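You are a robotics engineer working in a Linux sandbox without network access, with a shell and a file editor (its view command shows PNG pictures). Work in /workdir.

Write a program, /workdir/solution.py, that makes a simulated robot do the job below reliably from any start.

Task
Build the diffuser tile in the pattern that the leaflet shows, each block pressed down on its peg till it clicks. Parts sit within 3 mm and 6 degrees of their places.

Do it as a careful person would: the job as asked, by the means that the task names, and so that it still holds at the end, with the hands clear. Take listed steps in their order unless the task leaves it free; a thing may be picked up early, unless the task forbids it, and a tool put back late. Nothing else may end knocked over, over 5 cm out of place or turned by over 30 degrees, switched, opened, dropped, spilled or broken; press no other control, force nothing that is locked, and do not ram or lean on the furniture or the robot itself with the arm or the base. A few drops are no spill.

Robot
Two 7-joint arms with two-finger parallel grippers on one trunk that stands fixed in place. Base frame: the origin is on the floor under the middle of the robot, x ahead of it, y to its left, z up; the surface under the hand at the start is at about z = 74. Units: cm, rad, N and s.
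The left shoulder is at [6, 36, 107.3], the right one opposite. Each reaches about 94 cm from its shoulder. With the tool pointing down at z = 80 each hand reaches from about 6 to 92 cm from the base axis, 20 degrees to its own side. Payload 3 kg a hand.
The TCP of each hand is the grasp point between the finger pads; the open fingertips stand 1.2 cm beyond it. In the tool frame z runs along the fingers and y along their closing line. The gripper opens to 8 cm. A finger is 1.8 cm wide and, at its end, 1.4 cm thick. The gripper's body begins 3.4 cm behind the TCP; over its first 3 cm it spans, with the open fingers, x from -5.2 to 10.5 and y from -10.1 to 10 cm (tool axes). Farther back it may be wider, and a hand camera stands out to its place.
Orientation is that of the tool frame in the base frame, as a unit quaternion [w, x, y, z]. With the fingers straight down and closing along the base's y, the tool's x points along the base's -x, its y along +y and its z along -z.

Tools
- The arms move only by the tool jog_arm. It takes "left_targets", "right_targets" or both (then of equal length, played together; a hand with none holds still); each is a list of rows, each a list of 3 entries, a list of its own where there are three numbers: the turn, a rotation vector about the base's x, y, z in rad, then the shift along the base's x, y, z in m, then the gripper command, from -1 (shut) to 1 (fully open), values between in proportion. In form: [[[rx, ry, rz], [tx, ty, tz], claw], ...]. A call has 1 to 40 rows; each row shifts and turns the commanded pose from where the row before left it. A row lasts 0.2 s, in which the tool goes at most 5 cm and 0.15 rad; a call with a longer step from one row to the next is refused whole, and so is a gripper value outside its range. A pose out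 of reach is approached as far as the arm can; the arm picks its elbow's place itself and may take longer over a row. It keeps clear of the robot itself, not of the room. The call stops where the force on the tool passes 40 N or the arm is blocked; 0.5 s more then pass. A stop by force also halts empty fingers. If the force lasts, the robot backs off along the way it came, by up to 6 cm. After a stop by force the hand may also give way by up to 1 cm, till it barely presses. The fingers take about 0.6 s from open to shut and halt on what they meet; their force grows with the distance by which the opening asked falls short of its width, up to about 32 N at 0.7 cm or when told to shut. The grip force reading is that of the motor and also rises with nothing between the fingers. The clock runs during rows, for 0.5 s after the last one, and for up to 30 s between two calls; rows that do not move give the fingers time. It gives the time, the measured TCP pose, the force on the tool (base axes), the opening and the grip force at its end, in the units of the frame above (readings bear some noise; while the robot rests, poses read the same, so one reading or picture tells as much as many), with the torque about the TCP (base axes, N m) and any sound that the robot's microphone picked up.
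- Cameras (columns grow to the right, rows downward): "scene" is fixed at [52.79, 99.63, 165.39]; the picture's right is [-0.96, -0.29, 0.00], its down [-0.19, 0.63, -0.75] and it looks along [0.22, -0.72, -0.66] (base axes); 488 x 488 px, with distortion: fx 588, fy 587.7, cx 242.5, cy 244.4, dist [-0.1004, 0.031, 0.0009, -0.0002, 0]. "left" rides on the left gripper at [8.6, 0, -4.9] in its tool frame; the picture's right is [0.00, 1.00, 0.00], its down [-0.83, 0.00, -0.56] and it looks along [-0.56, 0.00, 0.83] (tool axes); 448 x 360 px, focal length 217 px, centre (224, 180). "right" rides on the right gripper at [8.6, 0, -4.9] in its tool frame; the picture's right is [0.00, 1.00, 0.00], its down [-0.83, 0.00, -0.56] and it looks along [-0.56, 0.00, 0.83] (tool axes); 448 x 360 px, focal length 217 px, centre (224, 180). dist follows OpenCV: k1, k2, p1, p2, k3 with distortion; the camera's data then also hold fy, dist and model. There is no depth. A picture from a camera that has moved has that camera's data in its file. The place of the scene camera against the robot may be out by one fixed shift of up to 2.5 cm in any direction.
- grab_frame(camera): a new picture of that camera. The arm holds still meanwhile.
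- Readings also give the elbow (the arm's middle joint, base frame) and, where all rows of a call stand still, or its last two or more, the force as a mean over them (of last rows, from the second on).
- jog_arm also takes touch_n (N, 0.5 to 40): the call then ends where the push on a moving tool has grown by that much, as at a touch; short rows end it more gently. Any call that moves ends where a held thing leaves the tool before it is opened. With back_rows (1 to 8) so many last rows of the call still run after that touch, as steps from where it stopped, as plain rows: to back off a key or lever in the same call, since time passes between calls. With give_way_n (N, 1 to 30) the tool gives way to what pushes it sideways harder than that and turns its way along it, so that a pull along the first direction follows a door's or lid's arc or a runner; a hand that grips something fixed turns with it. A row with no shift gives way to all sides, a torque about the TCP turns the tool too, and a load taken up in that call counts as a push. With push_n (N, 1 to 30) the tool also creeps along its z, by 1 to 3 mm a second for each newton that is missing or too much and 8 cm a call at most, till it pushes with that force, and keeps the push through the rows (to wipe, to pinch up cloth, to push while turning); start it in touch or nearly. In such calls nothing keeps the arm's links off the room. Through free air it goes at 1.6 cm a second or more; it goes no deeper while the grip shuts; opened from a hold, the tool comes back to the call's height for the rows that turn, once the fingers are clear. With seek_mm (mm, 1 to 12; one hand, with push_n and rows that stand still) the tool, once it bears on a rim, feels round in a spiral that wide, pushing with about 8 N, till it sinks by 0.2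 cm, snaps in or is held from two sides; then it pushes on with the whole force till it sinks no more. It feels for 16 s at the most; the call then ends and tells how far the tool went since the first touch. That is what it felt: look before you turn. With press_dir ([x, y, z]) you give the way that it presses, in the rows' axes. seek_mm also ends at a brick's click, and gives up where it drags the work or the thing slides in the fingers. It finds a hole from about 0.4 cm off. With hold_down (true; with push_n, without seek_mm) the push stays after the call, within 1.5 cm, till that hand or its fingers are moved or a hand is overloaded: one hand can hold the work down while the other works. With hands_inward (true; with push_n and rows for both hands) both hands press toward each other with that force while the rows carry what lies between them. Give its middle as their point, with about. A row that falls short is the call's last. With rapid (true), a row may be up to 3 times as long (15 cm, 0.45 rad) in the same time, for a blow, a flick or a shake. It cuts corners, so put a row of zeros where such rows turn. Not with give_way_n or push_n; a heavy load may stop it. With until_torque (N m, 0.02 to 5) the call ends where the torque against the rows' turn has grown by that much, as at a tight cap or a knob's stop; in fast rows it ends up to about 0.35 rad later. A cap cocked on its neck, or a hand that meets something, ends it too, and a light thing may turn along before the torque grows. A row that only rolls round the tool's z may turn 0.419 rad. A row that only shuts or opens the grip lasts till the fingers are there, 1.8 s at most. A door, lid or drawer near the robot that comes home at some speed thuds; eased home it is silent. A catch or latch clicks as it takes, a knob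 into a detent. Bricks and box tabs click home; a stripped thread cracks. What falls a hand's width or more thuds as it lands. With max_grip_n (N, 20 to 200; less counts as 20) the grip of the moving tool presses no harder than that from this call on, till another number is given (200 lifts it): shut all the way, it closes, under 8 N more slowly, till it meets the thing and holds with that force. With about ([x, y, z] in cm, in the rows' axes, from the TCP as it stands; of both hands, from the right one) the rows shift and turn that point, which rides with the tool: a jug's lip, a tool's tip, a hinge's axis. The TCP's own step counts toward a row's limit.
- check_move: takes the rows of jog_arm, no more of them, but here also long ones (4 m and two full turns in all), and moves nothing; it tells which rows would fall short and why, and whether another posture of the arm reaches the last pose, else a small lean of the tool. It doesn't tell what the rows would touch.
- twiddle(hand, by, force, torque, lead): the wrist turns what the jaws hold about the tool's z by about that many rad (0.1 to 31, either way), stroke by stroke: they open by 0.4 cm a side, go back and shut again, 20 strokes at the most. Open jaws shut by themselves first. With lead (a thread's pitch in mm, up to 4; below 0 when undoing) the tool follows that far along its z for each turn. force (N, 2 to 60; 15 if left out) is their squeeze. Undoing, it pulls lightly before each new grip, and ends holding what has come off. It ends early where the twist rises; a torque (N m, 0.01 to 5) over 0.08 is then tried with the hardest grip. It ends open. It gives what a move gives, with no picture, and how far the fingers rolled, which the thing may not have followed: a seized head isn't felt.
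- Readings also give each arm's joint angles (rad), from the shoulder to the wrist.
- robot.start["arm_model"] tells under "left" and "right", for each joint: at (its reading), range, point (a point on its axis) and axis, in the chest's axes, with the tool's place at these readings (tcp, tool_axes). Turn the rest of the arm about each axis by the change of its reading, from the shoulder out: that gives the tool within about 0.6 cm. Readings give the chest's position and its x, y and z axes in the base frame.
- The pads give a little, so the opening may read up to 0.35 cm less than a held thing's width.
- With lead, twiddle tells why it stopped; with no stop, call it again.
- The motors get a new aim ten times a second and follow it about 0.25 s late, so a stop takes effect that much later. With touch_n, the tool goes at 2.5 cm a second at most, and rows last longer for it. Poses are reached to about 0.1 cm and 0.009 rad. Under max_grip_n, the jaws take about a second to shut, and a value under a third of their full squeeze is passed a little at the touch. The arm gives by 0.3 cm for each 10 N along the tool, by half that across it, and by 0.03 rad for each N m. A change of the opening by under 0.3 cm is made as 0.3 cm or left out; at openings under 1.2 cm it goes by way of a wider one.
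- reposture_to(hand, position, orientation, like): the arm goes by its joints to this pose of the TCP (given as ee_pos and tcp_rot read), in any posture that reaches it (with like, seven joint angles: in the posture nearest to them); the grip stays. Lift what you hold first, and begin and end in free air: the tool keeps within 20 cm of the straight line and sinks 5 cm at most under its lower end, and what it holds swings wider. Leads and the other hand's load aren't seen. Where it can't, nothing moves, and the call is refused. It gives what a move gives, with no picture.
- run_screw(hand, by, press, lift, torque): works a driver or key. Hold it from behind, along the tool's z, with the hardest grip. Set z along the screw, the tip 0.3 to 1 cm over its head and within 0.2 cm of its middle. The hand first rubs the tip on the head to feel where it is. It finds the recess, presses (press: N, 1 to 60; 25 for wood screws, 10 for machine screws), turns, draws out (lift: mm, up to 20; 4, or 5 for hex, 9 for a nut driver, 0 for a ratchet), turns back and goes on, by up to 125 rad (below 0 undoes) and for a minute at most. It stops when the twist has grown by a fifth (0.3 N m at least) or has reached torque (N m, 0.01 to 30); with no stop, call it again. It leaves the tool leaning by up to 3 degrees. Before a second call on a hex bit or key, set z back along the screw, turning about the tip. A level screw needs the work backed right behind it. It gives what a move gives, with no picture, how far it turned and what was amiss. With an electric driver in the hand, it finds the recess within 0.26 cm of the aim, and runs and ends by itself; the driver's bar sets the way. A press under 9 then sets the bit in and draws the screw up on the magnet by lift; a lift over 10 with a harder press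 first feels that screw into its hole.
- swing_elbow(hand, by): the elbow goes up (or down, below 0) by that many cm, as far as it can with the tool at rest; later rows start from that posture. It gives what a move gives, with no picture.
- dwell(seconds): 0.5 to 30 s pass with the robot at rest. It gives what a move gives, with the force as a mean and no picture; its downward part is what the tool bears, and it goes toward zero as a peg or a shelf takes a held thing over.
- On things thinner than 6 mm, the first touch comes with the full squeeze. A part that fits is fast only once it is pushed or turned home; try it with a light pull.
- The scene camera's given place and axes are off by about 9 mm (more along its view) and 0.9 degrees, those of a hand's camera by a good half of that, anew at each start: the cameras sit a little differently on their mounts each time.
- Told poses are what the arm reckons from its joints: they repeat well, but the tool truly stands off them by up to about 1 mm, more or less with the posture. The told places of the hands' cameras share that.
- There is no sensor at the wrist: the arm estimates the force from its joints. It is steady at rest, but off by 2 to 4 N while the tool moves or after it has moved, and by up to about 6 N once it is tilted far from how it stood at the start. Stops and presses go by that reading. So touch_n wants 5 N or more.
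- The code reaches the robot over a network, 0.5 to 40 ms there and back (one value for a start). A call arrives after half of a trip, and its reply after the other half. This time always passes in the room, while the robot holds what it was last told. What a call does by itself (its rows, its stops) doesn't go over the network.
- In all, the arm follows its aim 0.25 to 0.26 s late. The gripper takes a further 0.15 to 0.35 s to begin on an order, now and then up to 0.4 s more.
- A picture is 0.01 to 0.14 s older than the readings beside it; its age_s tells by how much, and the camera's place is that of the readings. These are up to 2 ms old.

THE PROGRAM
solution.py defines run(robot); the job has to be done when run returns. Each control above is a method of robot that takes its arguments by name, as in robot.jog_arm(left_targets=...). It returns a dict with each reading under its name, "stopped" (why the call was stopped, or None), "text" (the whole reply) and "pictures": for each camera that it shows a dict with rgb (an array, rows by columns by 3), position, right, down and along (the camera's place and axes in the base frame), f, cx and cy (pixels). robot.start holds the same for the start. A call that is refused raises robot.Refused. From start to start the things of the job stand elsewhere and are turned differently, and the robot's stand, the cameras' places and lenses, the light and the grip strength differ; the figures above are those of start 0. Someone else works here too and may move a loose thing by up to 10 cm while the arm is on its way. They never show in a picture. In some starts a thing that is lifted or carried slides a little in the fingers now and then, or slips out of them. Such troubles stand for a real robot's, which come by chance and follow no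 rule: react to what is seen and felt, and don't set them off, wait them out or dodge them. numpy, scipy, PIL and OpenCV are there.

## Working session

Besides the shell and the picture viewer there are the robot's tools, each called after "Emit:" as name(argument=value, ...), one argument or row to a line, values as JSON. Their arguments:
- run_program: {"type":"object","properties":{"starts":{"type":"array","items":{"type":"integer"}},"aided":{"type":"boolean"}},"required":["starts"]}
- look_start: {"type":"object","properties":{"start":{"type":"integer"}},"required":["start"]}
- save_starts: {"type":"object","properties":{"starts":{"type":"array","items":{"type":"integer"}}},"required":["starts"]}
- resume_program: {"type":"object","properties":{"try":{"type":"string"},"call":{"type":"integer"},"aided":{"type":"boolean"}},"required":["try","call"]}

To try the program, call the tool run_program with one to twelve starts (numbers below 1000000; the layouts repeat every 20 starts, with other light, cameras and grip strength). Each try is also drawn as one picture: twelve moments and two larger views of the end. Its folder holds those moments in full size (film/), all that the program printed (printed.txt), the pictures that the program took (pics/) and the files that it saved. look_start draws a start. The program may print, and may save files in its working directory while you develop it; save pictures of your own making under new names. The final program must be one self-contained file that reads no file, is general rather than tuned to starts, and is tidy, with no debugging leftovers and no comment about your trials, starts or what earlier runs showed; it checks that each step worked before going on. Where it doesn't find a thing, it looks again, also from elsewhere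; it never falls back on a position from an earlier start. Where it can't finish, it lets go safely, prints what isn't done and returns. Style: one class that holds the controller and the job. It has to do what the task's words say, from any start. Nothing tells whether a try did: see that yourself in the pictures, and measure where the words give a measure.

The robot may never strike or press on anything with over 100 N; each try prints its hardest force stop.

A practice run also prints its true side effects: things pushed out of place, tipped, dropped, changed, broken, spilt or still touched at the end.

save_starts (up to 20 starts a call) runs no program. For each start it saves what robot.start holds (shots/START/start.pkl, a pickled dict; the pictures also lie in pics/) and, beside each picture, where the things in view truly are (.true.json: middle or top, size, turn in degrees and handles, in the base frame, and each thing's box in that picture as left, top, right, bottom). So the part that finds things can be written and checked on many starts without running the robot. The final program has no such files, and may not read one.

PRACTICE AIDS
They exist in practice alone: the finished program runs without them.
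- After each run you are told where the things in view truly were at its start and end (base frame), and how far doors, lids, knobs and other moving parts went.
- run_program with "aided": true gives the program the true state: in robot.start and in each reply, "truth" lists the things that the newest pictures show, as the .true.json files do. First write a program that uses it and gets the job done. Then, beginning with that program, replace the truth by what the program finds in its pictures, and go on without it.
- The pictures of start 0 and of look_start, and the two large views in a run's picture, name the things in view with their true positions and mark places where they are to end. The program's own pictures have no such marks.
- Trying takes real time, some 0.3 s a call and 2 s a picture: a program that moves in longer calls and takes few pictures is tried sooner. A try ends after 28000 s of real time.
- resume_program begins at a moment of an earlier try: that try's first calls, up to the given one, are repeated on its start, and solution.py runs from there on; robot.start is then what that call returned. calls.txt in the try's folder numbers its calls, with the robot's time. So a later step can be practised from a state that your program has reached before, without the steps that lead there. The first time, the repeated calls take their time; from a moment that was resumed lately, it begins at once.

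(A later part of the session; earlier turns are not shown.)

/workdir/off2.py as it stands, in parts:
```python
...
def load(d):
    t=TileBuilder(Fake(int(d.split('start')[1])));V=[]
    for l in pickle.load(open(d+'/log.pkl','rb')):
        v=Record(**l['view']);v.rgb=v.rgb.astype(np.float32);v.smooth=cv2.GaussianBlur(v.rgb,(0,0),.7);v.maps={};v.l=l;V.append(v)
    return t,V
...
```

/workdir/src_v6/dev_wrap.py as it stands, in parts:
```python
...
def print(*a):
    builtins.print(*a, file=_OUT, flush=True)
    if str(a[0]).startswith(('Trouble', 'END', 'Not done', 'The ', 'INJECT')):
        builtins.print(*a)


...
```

Emit:
run_program(
  starts=[60,61,62,63,64,65,66,67,68,69],
  aided=false,
)

```text
start 60: the program ran to its end; ended at 632 s after 343 calls; force stops 0; side effects: none; picture: runs/018_start60/film.png
truly, at the start (base frame, cm): tall walnut block middle [82.5, 26.5, 81.1], turned -97.0 degrees; tall walnut block middle [82.5, -4.5, 81.1], turned -90.0 degrees; tall walnut block middle [82.5, 33.8, 81.1], turned -92.0 degrees; long oak block middle [82.5, -11.8, 79.8], turned -95.0 degrees; long oak block middle [73.5, 26.5, 79.8], turned -86.0 degrees; long oak block middle [73.5, -4.5, 79.8], turned -89.0 degrees; long oak block middle [73.5, 33.8, 79.8], turned -85.0 degrees; medium cedar block middle [73.5, -11.8, 78.6], turned -87.0 degrees; medium cedar block middle [73.5, 41.0, 78.6], turned -97.0 degrees; medium cedar block middle [73.5, -19.0, 78.6], turned -89.0 degrees; medium cedar block middle [64.5, 26.5, 78.6], turned -93.0 degrees; short birch block middle [64.5, -4.5, 77.3], turned -98.0 degrees; short birch block middle [64.5, 33.8, 77.3], turned -95.0 degrees; short birch block middle [64.5, -11.8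, 77.3], turned -94.0 degrees; short birch block middle [64.5, 41.0, 77.3], turned -91.0 degrees; reel deck speed knob middle [29.5, 77.5, 90.0], turned to 0.0 degrees (shut 0.0, open 60.0)
truly, at the end (base frame, cm): tall walnut block middle [72.8, 13.2, 82.9], turned -1.0 degrees; tall walnut block middle [77.1, 4.5, 82.9], turned -90.0 degrees; tall walnut block middle [81.5, 17.4, 82.9], turned -90.0 degrees; long oak block middle [68.5, 4.6, 81.7], turned -90.0 degrees; long oak block middle [77.1, 13.1, 81.7], turned -90.0 degrees; long oak block middle [81.4, 8.8, 81.7], turned 180.0 degrees; long oak block middle [68.6, 17.5, 81.7], turned 179.0 degrees; medium cedar block middle [72.8, 8.9, 80.4], turned -1.0 degrees; medium cedar block middle [77.2, 17.4, 80.4], turned 0.0 degrees; medium cedar block middle [68.5, 13.2, 80.4], turned -90.0 degrees; medium cedar block middle [81.4, 4.5, 80.4], turned 180.0 degrees; short birch block middle [68.5, 8.9, 79.2], turned -90.0 degrees; short birch block middle [81.4, 13.1, 79.2], turned -90.0 degrees; short birch block middle [72.8, 4.6, 79.2], turned 180.0 degrees; short birch block middle [72.9, 17.5, 79.2], turned 180.0 degrees
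truly, parts that move: reel deck speed knob turns from 0 (shut) to 60 (open) degrees: 0 at the start, 0 to 0 on the way, 0 at the end; reel deck rewind button slides from 0 (shut) to 2 (open) mm: -0 at the start, -0 to -0 on the way, -0 at the end
The tile is built.

start 61: the program ran to its end; ended at 770 s after 422 calls; force stops 0; side effects: none; picture: runs/018_start61/film.png
truly, at the start (base frame, cm): tall walnut block middle [82.5, 26.5, 81.1], turned -97.0 degrees; tall walnut block middle [82.5, -4.5, 81.1], turned -90.0 degrees; tall walnut block middle [82.5, 33.8, 81.1], turned -92.0 degrees; long oak block middle [82.5, -11.8, 79.8], turned -95.0 degrees; long oak block middle [73.5, 26.5, 79.8], turned -86.0 degrees; long oak block middle [73.5, -4.5, 79.8], turned -89.0 degrees; long oak block middle [73.5, 33.8, 79.8], turned -85.0 degrees; medium cedar block middle [73.5, -11.8, 78.6], turned -87.0 degrees; medium cedar block middle [73.5, 41.0, 78.6], turned -97.0 degrees; medium cedar block middle [73.5, -19.0, 78.6], turned -89.0 degrees; medium cedar block middle [64.5, 26.5, 78.6], turned -93.0 degrees; short birch block middle [64.5, -4.5, 77.3], turned -98.0 degrees; short birch block middle [64.5, 33.8, 77.3], turned -95.0 degrees; short birch block middle [64.5, -11.8, 77.3], turned -94.0 degrees; short birch block middle [64.5, 41.0, 77.3], turned -91.0 degrees; diffuser board middle [72.0, 11.0, 75.3], turned -90.0 degrees
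truly, at the end (base frame, cm): tall walnut block middle [72.8, 13.2, 82.9], turned 0.0 degrees; tall walnut block middle [77.1, 4.6, 82.9], turned -90.0 degrees; tall walnut block middle [81.4, 17.5, 82.9], turned -90.0 degrees; long oak block middle [68.5, 4.6, 81.7], turned -90.0 degrees; long oak block middle [77.1, 13.2, 81.7], turned -180.0 degrees; long oak block middle [81.4, 8.9, 81.7], turned -180.0 degrees; long oak block middle [68.5, 17.5, 81.7], turned 180.0 degrees; medium cedar block middle [72.8, 8.9, 80.4], turned 0.0 degrees; medium cedar block middle [77.1, 17.5, 80.4], turned 0.0 degrees; medium cedar block middle [68.5, 13.2, 80.4], turned -90.0 degrees; medium cedar block middle [81.4, 4.6, 80.4], turned -90.0 degrees; short birch block middle [68.5, 8.9, 79.2], turned -90.0 degrees; short birch block middle [81.4, 13.2, 79.2], turned -90.0 degrees; short birch block middle [72.8, 4.6, 79.2], turned 180.0 degrees; short birch block middle [72.8, 17.5, 79.2], turned -180.0 degrees
truly, parts that move: reel deck zero button slides from 0 (shut) to 2 (open) mm: -0 at the start, -0 to -0 on the way, -0 at the end
Trouble: the cedar block is no longer where it was
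The tile is built.

start 62: the program ran to its end; ended at 612 s after 333 calls; force stops 0; side effects: none; picture: runs/018_start62/film.png
truly, at the start (base frame, cm): tall walnut block middle [82.5, 26.5, 81.1], turned -97.0 degrees; tall walnut block middle [82.5, -4.5, 81.1], turned -90.0 degrees; tall walnut block middle [82.5, 33.8, 81.1], turned -92.0 degrees; long oak block middle [82.5, -11.8, 79.8], turned -95.0 degrees; long oak block middle [73.5, 26.5, 79.8], turned -86.0 degrees; long oak block middle [73.5, -4.5, 79.8], turned -89.0 degrees; long oak block middle [73.5, 33.8, 79.8], turned -85.0 degrees; medium cedar block middle [73.5, -11.8, 78.6], turned -87.0 degrees; medium cedar block middle [73.5, 41.0, 78.6], turned -97.0 degrees; medium cedar block middle [73.5, -19.0, 78.6], turned -89.0 degrees; medium cedar block middle [64.5, 26.5, 78.6], turned -93.0 degrees; short birch block middle [64.5, -4.5, 77.3], turned -98.0 degrees; short birch block middle [64.5, 33.8, 77.3], turned -95.0 degrees; short birch block middle [64.5, -11.8, 77.3], turned -94.0 degrees; short birch block middle [64.5, 41.0, 77.3], turned -91.0 degrees; blue patch plug middle [80.2, -29.4, 74.7], turned 0.0 degrees
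truly, at the end (base frame, cm): tall walnut block middle [72.8, 13.2, 82.9], turned 0.0 degrees; tall walnut block middle [77.1, 4.6, 82.9], turned -91.0 degrees; tall walnut block middle [81.4, 17.5, 82.9], turned 0.0 degrees; long oak block middle [68.5, 4.6, 81.7], turned -90.0 degrees; long oak block middle [77.1, 13.2, 81.7], turned -180.0 degrees; long oak block middle [81.4, 8.9, 81.7], turned -90.0 degrees; long oak block middle [68.5, 17.5, 81.7], turned 180.0 degrees; medium cedar block middle [72.8, 8.9, 80.4], turned 0.0 degrees; medium cedar block middle [77.1, 17.5, 80.4], turned 0.0 degrees; medium cedar block middle [68.5, 13.2, 80.4], turned -90.0 degrees; medium cedar block middle [81.4, 4.6, 80.4], turned 180.0 degrees; short birch block middle [68.5, 8.9, 79.2], turned -90.0 degrees; short birch block middle [81.4, 13.2, 79.2], turned -90.0 degrees; short birch block middle [72.8, 4.6, 79.2], turned -180.0 degrees; short birch block middle [72.8, 17.5, 79.2], turned -180.0 degrees; reel deck rewind button middle [54.0, 77.5, 89.4], slid to -0.0 (shut 0.0, open 0.2)
truly, parts that move: reel deck speed knob turns from 0 (shut) to 60 (open) degrees: 0 at the start, 0 to 0 on the way, 0 at the end; reel deck rewind button slides from 0 (shut) to 2 (open) mm: -0 at the start, -0 to -0 on the way, -0 at the end
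The tile is built.

start 63: the program ran to its end; ended at 727 s after 402 calls; force stops 0; side effects: none; picture: runs/018_start63/film.png
truly, at the start (base frame, cm): tall walnut block middle [82.5, 26.5, 81.1], turned -97.0 degrees; tall walnut block middle [82.5, -4.5, 81.1], turned -90.0 degrees; tall walnut block middle [82.5, 33.8, 81.1], turned -92.0 degrees; long oak block middle [82.5, -11.8, 79.8], turned -95.0 degrees; long oak block middle [73.5, 26.5, 79.8], turned -86.0 degrees; long oak block middle [73.5, -4.5, 79.8], turned -89.0 degrees; long oak block middle [73.5, 33.8, 79.8], turned -85.0 degrees; medium cedar block middle [73.5, -11.8, 78.6], turned -87.0 degrees; medium cedar block middle [73.5, 41.0, 78.6], turned -97.0 degrees; medium cedar block middle [73.5, -19.0, 78.6], turned -89.0 degrees; medium cedar block middle [64.5, 26.5, 78.6], turned -93.0 degrees; short birch block middle [64.5, -4.5, 77.3], turned -98.0 degrees; short birch block middle [64.5, 33.8, 77.3], turned -95.0 degrees; short birch block middle [64.5, -11.8, 77.3], turned -94.0 degrees; short birch block middle [64.5, 41.0, 77.3], turned -91.0 degrees
truly, at the end (base frame, cm): tall walnut block middle [72.8, 13.1, 82.9], turned 0.0 degrees; tall walnut block middle [77.1, 4.5, 82.9], turned -90.0 degrees; tall walnut block middle [81.4, 17.4, 82.9], turned -90.0 degrees; long oak block middle [68.5, 4.5, 81.7], turned -90.0 degrees; long oak block middle [77.1, 13.1, 81.7], turned -180.0 degrees; long oak block middle [81.4, 8.8, 81.7], turned -91.0 degrees; long oak block middle [68.5, 17.4, 81.7], turned 180.0 degrees; medium cedar block middle [72.8, 8.8, 80.4], turned -1.0 degrees; medium cedar block middle [77.1, 17.4, 80.4], turned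 -1.0 degrees; medium cedar block middle [68.5, 13.1, 80.4], turned -91.0 degrees; medium cedar block middle [81.4, 4.5, 80.4], turned 179.0 degrees; short birch block middle [68.5, 8.8, 79.2], turned -90.0 degrees; short birch block middle [81.4, 13.1, 79.2], turned -90.0 degrees; short birch block middle [72.8, 4.5, 79.2], turned -179.0 degrees; short birch block middle [72.8, 17.4, 79.2], turned -180.0 degrees; reel deck rewind button middle [54.0, 77.5, 89.4], slid to -0.0 (shut 0.0, open 0.2)
truly, parts that move: reel deck rewind button slides from 0 (shut) to 2 (open) mm: -0 at the start, -0 to -0 on the way, -0 at the end
Trouble: the cedar block is no longer where it was
The tile is built.

start 64: the program ran to its end; ended at 620 s after 337 calls; force stops 0; side effects: none; picture: runs/018_start64/film.png
truly, at the start (base frame, cm): tall walnut block middle [82.5, 26.5, 81.1], turned -97.0 degrees; tall walnut block middle [82.5, -4.5, 81.1], turned -90.0 degrees; tall walnut block middle [82.5, 33.8, 81.1], turned -92.0 degrees; long oak block middle [82.5, -11.8, 79.8], turned -95.0 degrees; long oak block middle [73.5, 26.5, 79.8], turned -86.0 degrees; long oak block middle [73.5, -4.5, 79.8], turned -89.0 degrees; long oak block middle [73.5, 33.8, 79.8], turned -85.0 degrees; medium cedar block middle [73.5, -11.8, 78.6], turned -87.0 degrees; medium cedar block middle [73.5, 41.0, 78.6], turned -97.0 degrees; medium cedar block middle [73.5, -19.0, 78.6], turned -89.0 degrees; medium cedar block middle [64.5, 26.5, 78.6], turned -93.0 degrees; short birch block middle [64.5, -4.5, 77.3], turned -98.0 degrees; short birch block middle [64.5, 33.8, 77.3], turned -95.0 degrees; short birch block middle [64.5, -11.8, 77.3],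 turned -94.0 degrees; short birch block middle [64.5, 41.0, 77.3], turned -91.0 degrees; diffuser back plate middle [75.0, 11.0, 77.2], turned -90.0 degrees
truly, at the end (base frame, cm): tall walnut block middle [72.8, 13.2, 82.9], turned 0.0 degrees; tall walnut block middle [77.1, 4.6, 82.9], turned -90.0 degrees; tall walnut block middle [81.4, 17.5, 82.9], turned 0.0 degrees; long oak block middle [68.5, 4.6, 81.7], turned -90.0 degrees; long oak block middle [77.1, 13.2, 81.7], turned -180.0 degrees; long oak block middle [81.4, 8.9, 81.7], turned -180.0 degrees; long oak block middle [68.5, 17.5, 81.7], turned 180.0 degrees; medium cedar block middle [72.8, 8.9, 80.4], turned 0.0 degrees; medium cedar block middle [77.1, 17.5, 80.4], turned 0.0 degrees; medium cedar block middle [68.5, 13.2, 80.4], turned -90.0 degrees; medium cedar block middle [81.4, 4.6, 80.4], turned 179.0 degrees; short birch block middle [68.5, 8.9, 79.2], turned -90.0 degrees; short birch block middle [72.8, 4.6, 79.2], turned -180.0 degrees; short birch block middle [72.8, 17.5, 79.2], turned 180.0 degrees; reel deck rewind button middle [54.0, 77.5, 89.4], slid to -0.0 (shut 0.0, open 0.2); reel deck speed knob middle [29.5, 77.5, 90.0], turned to 0.0 degrees (shut 0.0, open 60.0)
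truly, parts that move: reel deck play button slides from 0 (shut) to 2 (open) mm: -0 at the start, -0 to -0 on the way, -0 at the end; reel deck rewind button slides from 0 (shut) to 2 (open) mm: -0 at the start, -0 to -0 on the way, -0 at the end; reel deck speed knob turns from 0 (shut) to 60 (open) degrees: 0 at the start, 0 to 0 on the way, 0 at the end
The tile is built.

start 65: the program ran to its end; ended at 620 s after 345 calls; force stops 0; side effects: none; picture: runs/018_start65/film.png
truly, at the start (base frame, cm): tall walnut block middle [82.5, 26.5, 81.1], turned -97.0 degrees; tall walnut block middle [82.5, -4.5, 81.1], turned -90.0 degrees; tall walnut block middle [82.5, 33.8, 81.1], turned -92.0 degrees; long oak block middle [82.5, -11.8, 79.8], turned -95.0 degrees; long oak block middle [73.5, 26.5, 79.8], turned -86.0 degrees; long oak block middle [73.5, -4.5, 79.8], turned -89.0 degrees; long oak block middle [73.5, 33.8, 79.8], turned -85.0 degrees; medium cedar block middle [73.5, -11.8, 78.6], turned -87.0 degrees; medium cedar block middle [73.5, 41.0, 78.6], turned -97.0 degrees; medium cedar block middle [73.5, -19.0, 78.6], turned -89.0 degrees; medium cedar block middle [64.5, 26.5, 78.6], turned -93.0 degrees; short birch block middle [64.5, -4.5, 77.3], turned -98.0 degrees; short birch block middle [64.5, 33.8, 77.3], turned -95.0 degrees; short birch block middle [64.5, -11.8, 77.3], turned -94.0 degrees; short birch block middle [64.5, 41.0, 77.3], turned -91.0 degrees; red patch plug middle [80.2, 51.4, 74.7], turned -180.0 degrees
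truly, at the end (base frame, cm): tall walnut block middle [72.8, 13.2, 82.9], turned 0.0 degrees; tall walnut block middle [77.1, 4.6, 82.9], turned -90.0 degrees; tall walnut block middle [81.4, 17.5, 82.9], turned -90.0 degrees; long oak block middle [68.5, 4.6, 81.7], turned -90.0 degrees; long oak block middle [77.1, 13.2, 81.7], turned -180.0 degrees; long oak block middle [81.4, 8.9, 81.7], turned 180.0 degrees; long oak block middle [68.5, 17.5, 81.7], turned -180.0 degrees; medium cedar block middle [72.8, 8.9, 80.4], turned 0.0 degrees; medium cedar block middle [77.1, 17.5, 80.4], turned -1.0 degrees; medium cedar block middle [68.5, 13.2, 80.4], turned -90.0 degrees; medium cedar block middle [81.4, 4.6, 80.4], turned -180.0 degrees; short birch block middle [68.5, 8.9, 79.2], turned -90.0 degrees; short birch block middle [81.4, 13.2, 79.2], turned -90.0 degrees; short birch block middle [72.8, 4.6, 79.2], turned -180.0 degrees; short birch block middle [72.8, 17.5, 79.2], turned 180.0 degrees; reel deck rewind button middle [54.0, 77.5, 89.4], slid to -0.0 (shut 0.0, open 0.2)
truly, parts that move: reel deck speed knob turns from 0 (shut) to 60 (open) degrees: 0 at the start, 0 to 0 on the way, 0 at the end; reel deck rewind button slides from 0 (shut) to 2 (open) mm: -0 at the start, -0 to -0 on the way, -0 at the end
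The tile is built.

start 66: the program ran to its end; ended at 614 s after 335 calls; force stops 0; side effects: none; picture: runs/018_start66/film.png
truly, at the start (base frame, cm): tall walnut block middle [82.5, 26.5, 81.1], turned -97.0 degrees; tall walnut block middle [82.5, -4.5, 81.1], turned -90.0 degrees; tall walnut block middle [82.5, 33.8, 81.1], turned -92.0 degrees; long oak block middle [82.5, -11.8, 79.8], turned -95.0 degrees; long oak block middle [73.5, 26.5, 79.8], turned -86.0 degrees; long oak block middle [73.5, -4.5, 79.8], turned -89.0 degrees; long oak block middle [73.5, 33.8, 79.8], turned -85.0 degrees; medium cedar block middle [73.5, -11.8, 78.6], turned -87.0 degrees; medium cedar block middle [73.5, 41.0, 78.6], turned -97.0 degrees; medium cedar block middle [73.5, -19.0, 78.6], turned -89.0 degrees; medium cedar block middle [64.5, 26.5, 78.6], turned -93.0 degrees; short birch block middle [64.5, -4.5, 77.3], turned -98.0 degrees; short birch block middle [64.5, 33.8, 77.3], turned -95.0 degrees; short birch block middle [64.5, -11.8, 77.3], turned -94.0 degrees; short birch block middle [64.5, 41.0, 77.3], turned -91.0 degrees; blue patch plug middle [80.2, -29.4, 74.7], turned 0.0 degrees
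truly, at the end (base frame, cm): tall walnut block middle [72.8, 13.1, 82.9], turned 0.0 degrees; tall walnut block middle [77.1, 4.5, 82.9], turned -90.0 degrees; tall walnut block middle [81.5, 17.4, 82.9], turned -90.0 degrees; long oak block middle [68.5, 4.5, 81.7], turned -90.0 degrees; long oak block middle [77.1, 13.1, 81.7], turned -180.0 degrees; long oak block middle [81.4, 8.8, 81.7], turned 180.0 degrees; long oak block middle [68.6, 17.4, 81.7], turned 180.0 degrees; medium cedar block middle [72.8, 8.8, 80.4], turned -1.0 degrees; medium cedar block middle [77.2, 17.4, 80.4], turned -1.0 degrees; medium cedar block middle [68.5, 13.1, 80.4], turned -90.0 degrees; medium cedar block middle [81.4, 4.5, 80.4], turned 180.0 degrees; short birch block middle [68.5, 8.8, 79.2], turned -90.0 degrees; short birch block middle [81.4, 13.1, 79.2], turned -91.0 degrees; short birch block middle [72.8, 4.5, 79.2], turned 180.0 degrees; short birch block middle [72.9, 17.4, 79.2], turned -180.0 degrees
The tile is built.

start 67: the program ran to its end; ended at 632 s after 357 calls; force stops 0; side effects: none; picture: runs/018_start67/film.png
truly, at the start (base frame, cm): tall walnut block middle [82.5, 26.5, 81.1], turned -97.0 degrees; tall walnut block middle [82.5, -4.5, 81.1], turned -90.0 degrees; tall walnut block middle [82.5, 33.8, 81.1], turned -92.0 degrees; long oak block middle [82.5, -11.8, 79.8], turned -95.0 degrees; long oak block middle [73.5, 26.5, 79.8], turned -86.0 degrees; long oak block middle [73.5, -4.5, 79.8], turned -89.0 degrees; long oak block middle [73.5, 33.8, 79.8], turned -85.0 degrees; medium cedar block middle [73.5, -11.8, 78.6], turned -87.0 degrees; medium cedar block middle [73.5, 41.0, 78.6], turned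 -97.0 degrees; medium cedar block middle [73.5, -19.0, 78.6], turned -89.0 degrees; medium cedar block middle [64.5, 26.5, 78.6], turned -93.0 degrees; short birch block middle [64.5, -4.5, 77.3], turned -98.0 degrees; short birch block middle [64.5, 33.8, 77.3], turned -95.0 degrees; short birch block middle [64.5, -11.8, 77.3], turned -94.0 degrees; short birch block middle [64.5, 41.0, 77.3], turned -91.0 degrees; diffuser back plate middle [75.0, 11.0, 77.2], turned -90.0 degrees
truly, at the end (base frame, cm): tall walnut block middle [72.8, 13.1, 82.9], turned 0.0 degrees; tall walnut block middle [77.1, 4.5, 82.9], turned -90.0 degrees; tall walnut block middle [81.4, 17.4, 82.9], turned -90.0 degrees; long oak block middle [68.5, 4.6, 81.7], turned -90.0 degrees; long oak block middle [77.1, 13.1, 81.7], turned 180.0 degrees; long oak block middle [81.4, 8.8, 81.7], turned 180.0 degrees; long oak block middle [68.5, 17.5, 81.7], turned 179.0 degrees; medium cedar block middle [72.8, 8.8, 80.4], turned 0.0 degrees; medium cedar block middle [77.1, 17.4, 80.4], turned -1.0 degrees; medium cedar block middle [68.5, 13.2, 80.4], turned -90.0 degrees; medium cedar block middle [81.4, 4.5, 80.4], turned 180.0 degrees; short birch block middle [68.5, 8.9, 79.2], turned -90.0 degrees; short birch block middle [81.4, 13.1, 79.2], turned -91.0 degrees; short birch block middle [72.8, 4.5, 79.2], turned -180.0 degrees; short birch block middle [72.8, 17.4, 79.2], turned 180.0 degrees
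The tile is built.

start 68: the program ran to its end; ended at 916 s after 501 calls; force stops 0; side effects: none; picture: runs/018_start68/film.png
truly, at the start (base frame, cm): tall walnut block middle [82.5, 26.5, 81.1], turned -97.0 degrees; tall walnut block middle [82.5, -4.5, 81.1], turned -90.0 degrees; tall walnut block middle [82.5, 33.8, 81.1], turned -92.0 degrees; long oak block middle [82.5, -11.8, 79.8], turned -95.0 degrees; long oak block middle [73.5, 26.5, 79.8], turned -86.0 degrees; long oak block middle [73.5, -4.5, 79.8], turned -89.0 degrees; long oak block middle [73.5, 33.8, 79.8], turned -85.0 degrees; medium cedar block middle [73.5, -11.8, 78.6], turned -87.0 degrees; medium cedar block middle [73.5, 41.0, 78.6], turned -97.0 degrees; medium cedar block middle [73.5, -19.0, 78.6], turned -89.0 degrees; medium cedar block middle [64.5, 26.5, 78.6], turned -93.0 degrees; short birch block middle [64.5, -4.5, 77.3], turned -98.0 degrees; short birch block middle [64.5, 33.8, 77.3], turned -95.0 degrees; short birch block middle [64.5, -11.8, 77.3], turned -94.0 degrees; short birch block middle [64.5, 41.0, 77.3], turned -91.0 degrees; blue patch plug middle [80.2, -29.4, 74.7], turned 0.0 degrees
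truly, at the end (base frame, cm): tall walnut block middle [72.8, 13.2, 82.9], turned 0.0 degrees; tall walnut block middle [77.1, 4.5, 82.9], turned -91.0 degrees; tall walnut block middle [81.4, 17.4, 82.9], turned 180.0 degrees; long oak block middle [68.5, 4.6, 81.7], turned -91.0 degrees; long oak block middle [77.1, 13.1, 81.7], turned -90.0 degrees; long oak block middle [81.4, 8.8, 81.7], turned -91.0 degrees; long oak block middle [68.5, 17.5, 81.7], turned 179.0 degrees; medium cedar block middle [72.8, 8.9, 80.4], turned 0.0 degrees; medium cedar block middle [77.1, 17.4, 80.4], turned -1.0 degrees; medium cedar block middle [68.5, 13.2, 80.4], turned -90.0 degrees; medium cedar block middle [81.4, 4.5, 80.4], turned 180.0 degrees; short birch block middle [68.5, 8.9, 79.2], turned -90.0 degrees; short birch block middle [81.4, 13.1, 79.2], turned -91.0 degrees; short birch block middle [72.8, 4.6, 79.2], turned -180.0 degrees; short birch block middle [72.8, 17.5, 79.2], turned 180.0 degrees
Trouble: a block slipped out of the fingers
Trouble: a block slipped out of the fingers
The tile is built.

start 69: the program ran to its end; ended at 638 s after 360 calls; force stops 0; side effects: none; picture: runs/018_start69/film.png
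truly, at the start (base frame, cm): tall walnut block middle [82.5, 26.5, 81.1], turned -97.0 degrees; tall walnut block middle [82.5, -4.5, 81.1], turned -90.0 degrees; tall walnut block middle [82.5, 33.8, 81.1], turned -92.0 degrees; long oak block middle [82.5, -11.8, 79.8], turned -95.0 degrees; long oak block middle [73.5, 26.5, 79.8], turned -86.0 degrees; long oak block middle [73.5, -4.5, 79.8], turned -89.0 degrees; long oak block middle [73.5, 33.8, 79.8], turned -85.0 degrees; medium cedar block middle [73.5, -11.8, 78.6], turned -87.0 degrees; medium cedar block middle [73.5, 41.0, 78.6], turned -97.0 degrees; medium cedar block middle [73.5, -19.0, 78.6], turned -89.0 degrees; medium cedar block middle [64.5, 26.5, 78.6], turned -93.0 degrees; short birch block middle [64.5, -4.5, 77.3], turned -98.0 degrees; short birch block middle [64.5, 33.8, 77.3], turned -95.0 degrees; short birch block middle [64.5, -11.8, 77.3], turned -94.0 degrees; short birch block middle [64.5, 41.0, 77.3], turned -91.0 degrees; diffuser back plate middle [75.0, 11.0, 77.2], turned -90.0 degrees
truly, at the end (base frame, cm): tall walnut block middle [72.8, 13.2, 82.9], turned 0.0 degrees; tall walnut block middle [77.1, 4.6, 82.9], turned -90.0 degrees; tall walnut block middle [81.4, 17.5, 82.9], turned -90.0 degrees; long oak block middle [68.5, 4.6, 81.7], turned -90.0 degrees; long oak block middle [77.1, 13.2, 81.7], turned -180.0 degrees; long oak block middle [81.4, 8.9, 81.7], turned -180.0 degrees; long oak block middle [68.5, 17.5, 81.7], turned -180.0 degrees; medium cedar block middle [72.8, 8.9, 80.4], turned 0.0 degrees; medium cedar block middle [77.1, 17.5, 80.4], turned 0.0 degrees; medium cedar block middle [68.5, 13.2, 80.4], turned -90.0 degrees; medium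 cedar block middle [81.4, 4.6, 80.4], turned -180.0 degrees; short birch block middle [68.5, 8.9, 79.2], turned -90.0 degrees; short birch block middle [81.4, 13.2, 79.2], turned -90.0 degrees; short birch block middle [72.8, 4.6, 79.2], turned -179.0 degrees; short birch block middle [72.8, 17.5, 79.2], turned -179.0 degrees
The tile is built.
```

View /workdir/runs/018_start64/film.png

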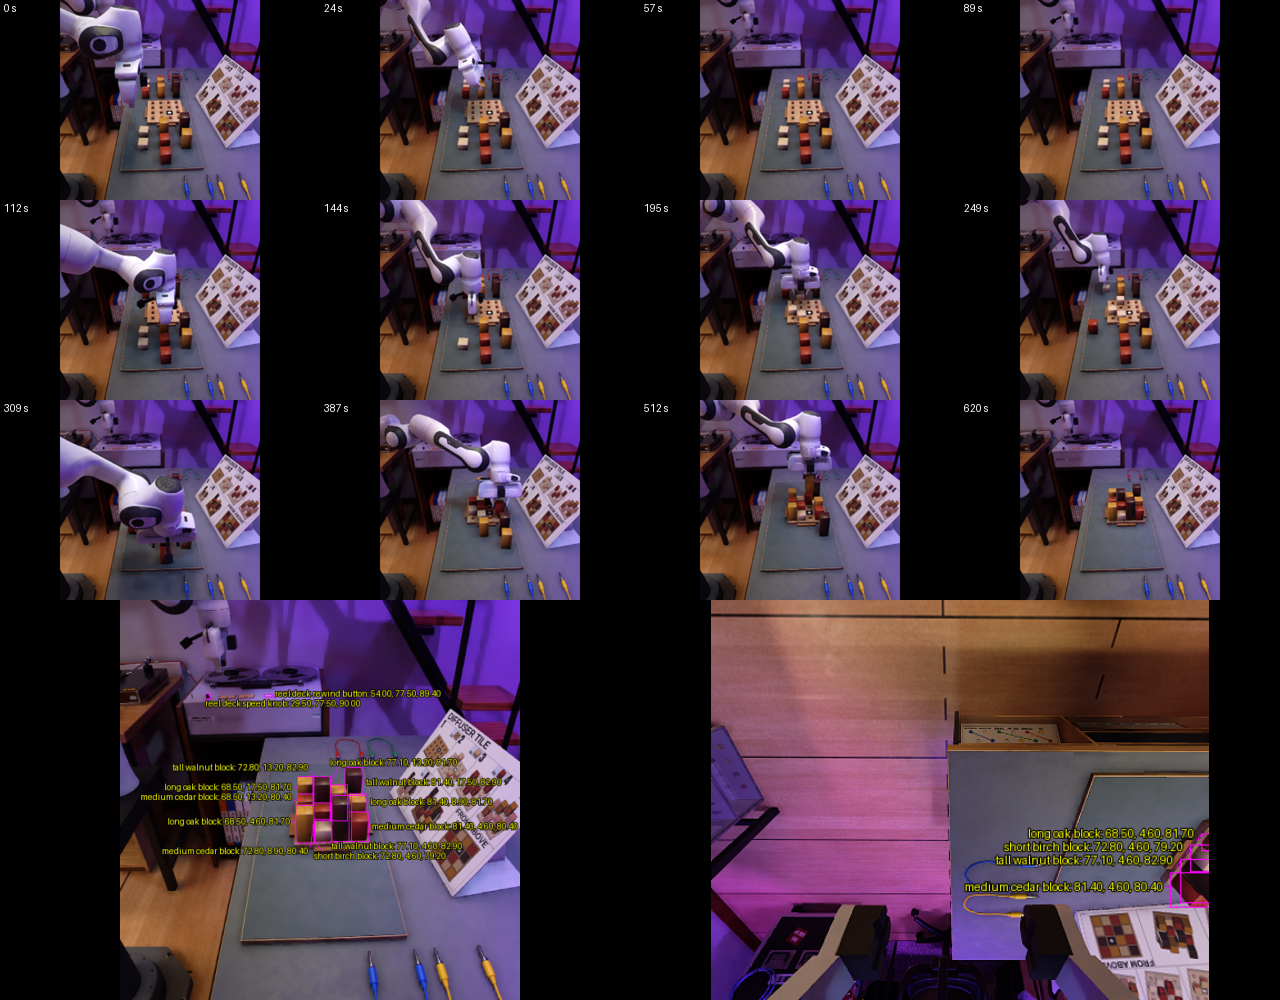

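View /workdir/runs/018_start68/film.png

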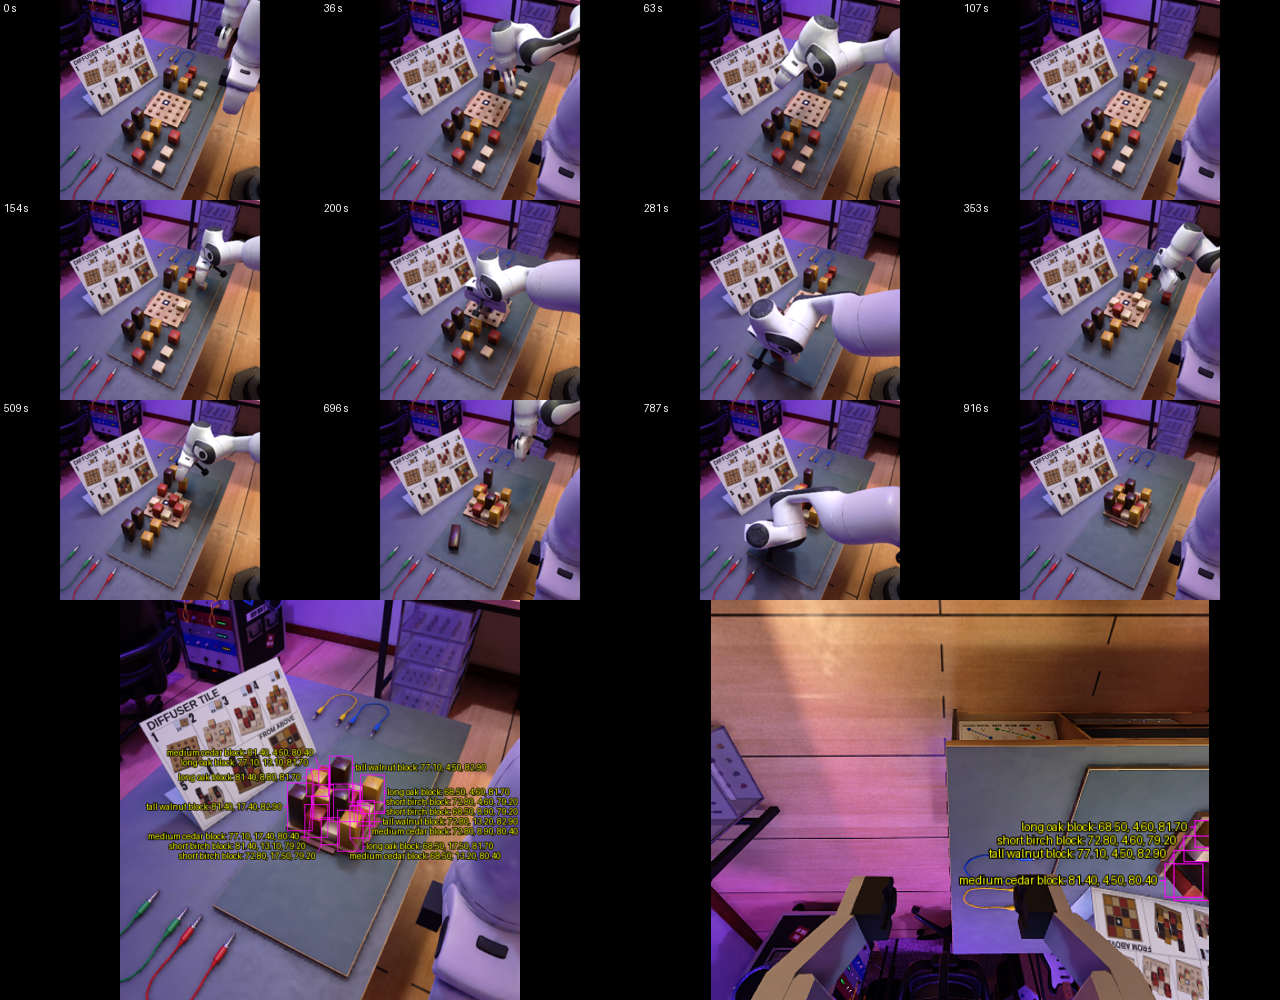

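```bash
cd /workdir/runs && ls 018_start64 018_start64/film; ls 018_start64/pics | tail -4; head -c 1200 018_start64/calls.txt; echo; grep -c -i "click\|snap" 018_start*/calls.txt; grep -i "thud" 018_start*/calls.txt | cut -c1-200
```

```text
018_start64:
calls.txt
film
film.png
pics
printed.txt
solution.py

018_start64/film:
00_0s.png
01_24s.png
02_57s.png
03_89s.png
04_112s.png
05_144s.png
06_195s.png
07_249s.png
08_309s.png
09_387s.png
10_512s.png
11_620s.png
368_right.json
368_right.png
376_right.json
376_right.png
1 1.9 s jog_arm
2 5.0 s jog_arm
3 8.0 s jog_arm
4 8.0 s grab_frame
5 9.6 s jog_arm
6 9.7 s grab_frame
7 13.0 s jog_arm
8 13.1 s grab_frame
9 18.2 s jog_arm
10 18.3 s grab_frame
11 20.8 s jog_arm
12 20.9 s grab_frame
13 23.6 s jog_arm
14 23.7 s grab_frame
15 30.1 s jog_arm
16 34.0 s jog_arm
17 34.0 s grab_frame
18 35.7 s jog_arm
19 35.7 s grab_frame
20 39.1 s jog_arm
21 39.1 s grab_frame
22 44.3 s jog_arm
23 44.3 s grab_frame
24 46.9 s jog_arm
25 46.9 s grab_frame
26 49.9 s jog_arm
27 49.9 s grab_frame
28 56.8 s jog_arm
29 60.3 s jog_arm
30 60.4 s grab_frame
31 61.9 s jog_arm
32 61.9 s grab_frame
33 63.9 s jog_arm
34 63.9 s grab_frame
35 65.4 s jog_arm
36 65.5 s grab_frame
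37 67.0 s jog_arm
38 67.1 s grab_frame
39 68.6 s jog_arm
40 68.7 s grab_frame
41 71.5 s jog_arm
42 74.9 s jog_arm
43 74.9 s grab_frame
44 76.6 s jog_arm
45 76.6 s grab_frame
46 78.2 s jog_arm
47 78.2 s grab_frame
48 79.8 s jog_arm
49 79.8 s grab_frame
50 88.6 s jog_arm
51 91.7 s jog_arm
52 91.8 s grab_frame
53 94.0 s jog_arm
54 95.4 s jog_arm
55 98.2 s jog_arm
56 99.5 s jog_arm
57 100.8 s jog_arm
58 102.1 s jog_arm
59 105.2 s jog_arm
60 108.8 s jog_arm
61 108.8 s grab_frame
62 110.6 s jog_arm
63 112.1 s jog_arm
64
018_start60/calls.txt:0
018_start61/calls.txt:0
018_start62/calls.txt:0
018_start63/calls.txt:0
018_start64/calls.txt:0
018_start65/calls.txt:0
018_start66/calls.txt:0
018_start67/calls.txt:0
018_start68/calls.txt:0
018_start69/calls.txt:0
```

```bash
cd /workdir && python - <<'EOF'
import glob,json,cv2,numpy as np
import solution as S
fs=sorted(glob.glob('runs/018_start64/pics/*.json'))
print(len(fs), json.load(open(fs[-1])).keys())
P=np.array([81.45,13.15,80.9])
out=[]
for f in fs:
    if 'true' in f or 'scene' in f: continue
    j=json.load(open(f)); 
    if 'position' not in j: continue
    e=np.array(j['position']);A=np.column_stack([j[k] for k in('right','down','along')])
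    l=(P-e)@A
    if l[2]<1: continue
    u=l[:2]/l[2]*j['f']+[j['cx'],j['cy']]
    n=int(f.split('/')[-1][:3])
    if 30<u[0]<418 and 30<u[1]<330 and n>130:
        im=cv2.imread(f.replace('.json','.png'));im=(255*(im/255)**.7).astype(np.uint8)
        Q=P+np.array([[2,2,0],[2,-2,0],[-2,-2,0],[-2,2,0]]);l=(Q-e)@A;q=l[:,:2]/l[:,2:]*j['f']+[j['cx'],j['cy']]
        cv2.polylines(im,[q.astype(np.int32)],True,(0,255,0),1);cv2.putText(im,str(n),(5,20),0,.7,(255,255,255),2)
        out.append(im)
print(len(out))
out=out[-6:]
cv2.imwrite('v/check64.png',np.vstack([np.hstack(out[:3]),np.hstack(out[3:])]))
EOF
```

```text
59 dict_keys(['position', 'right', 'down', 'along', 'f', 'cx', 'cy', 'age_s'])
15
```

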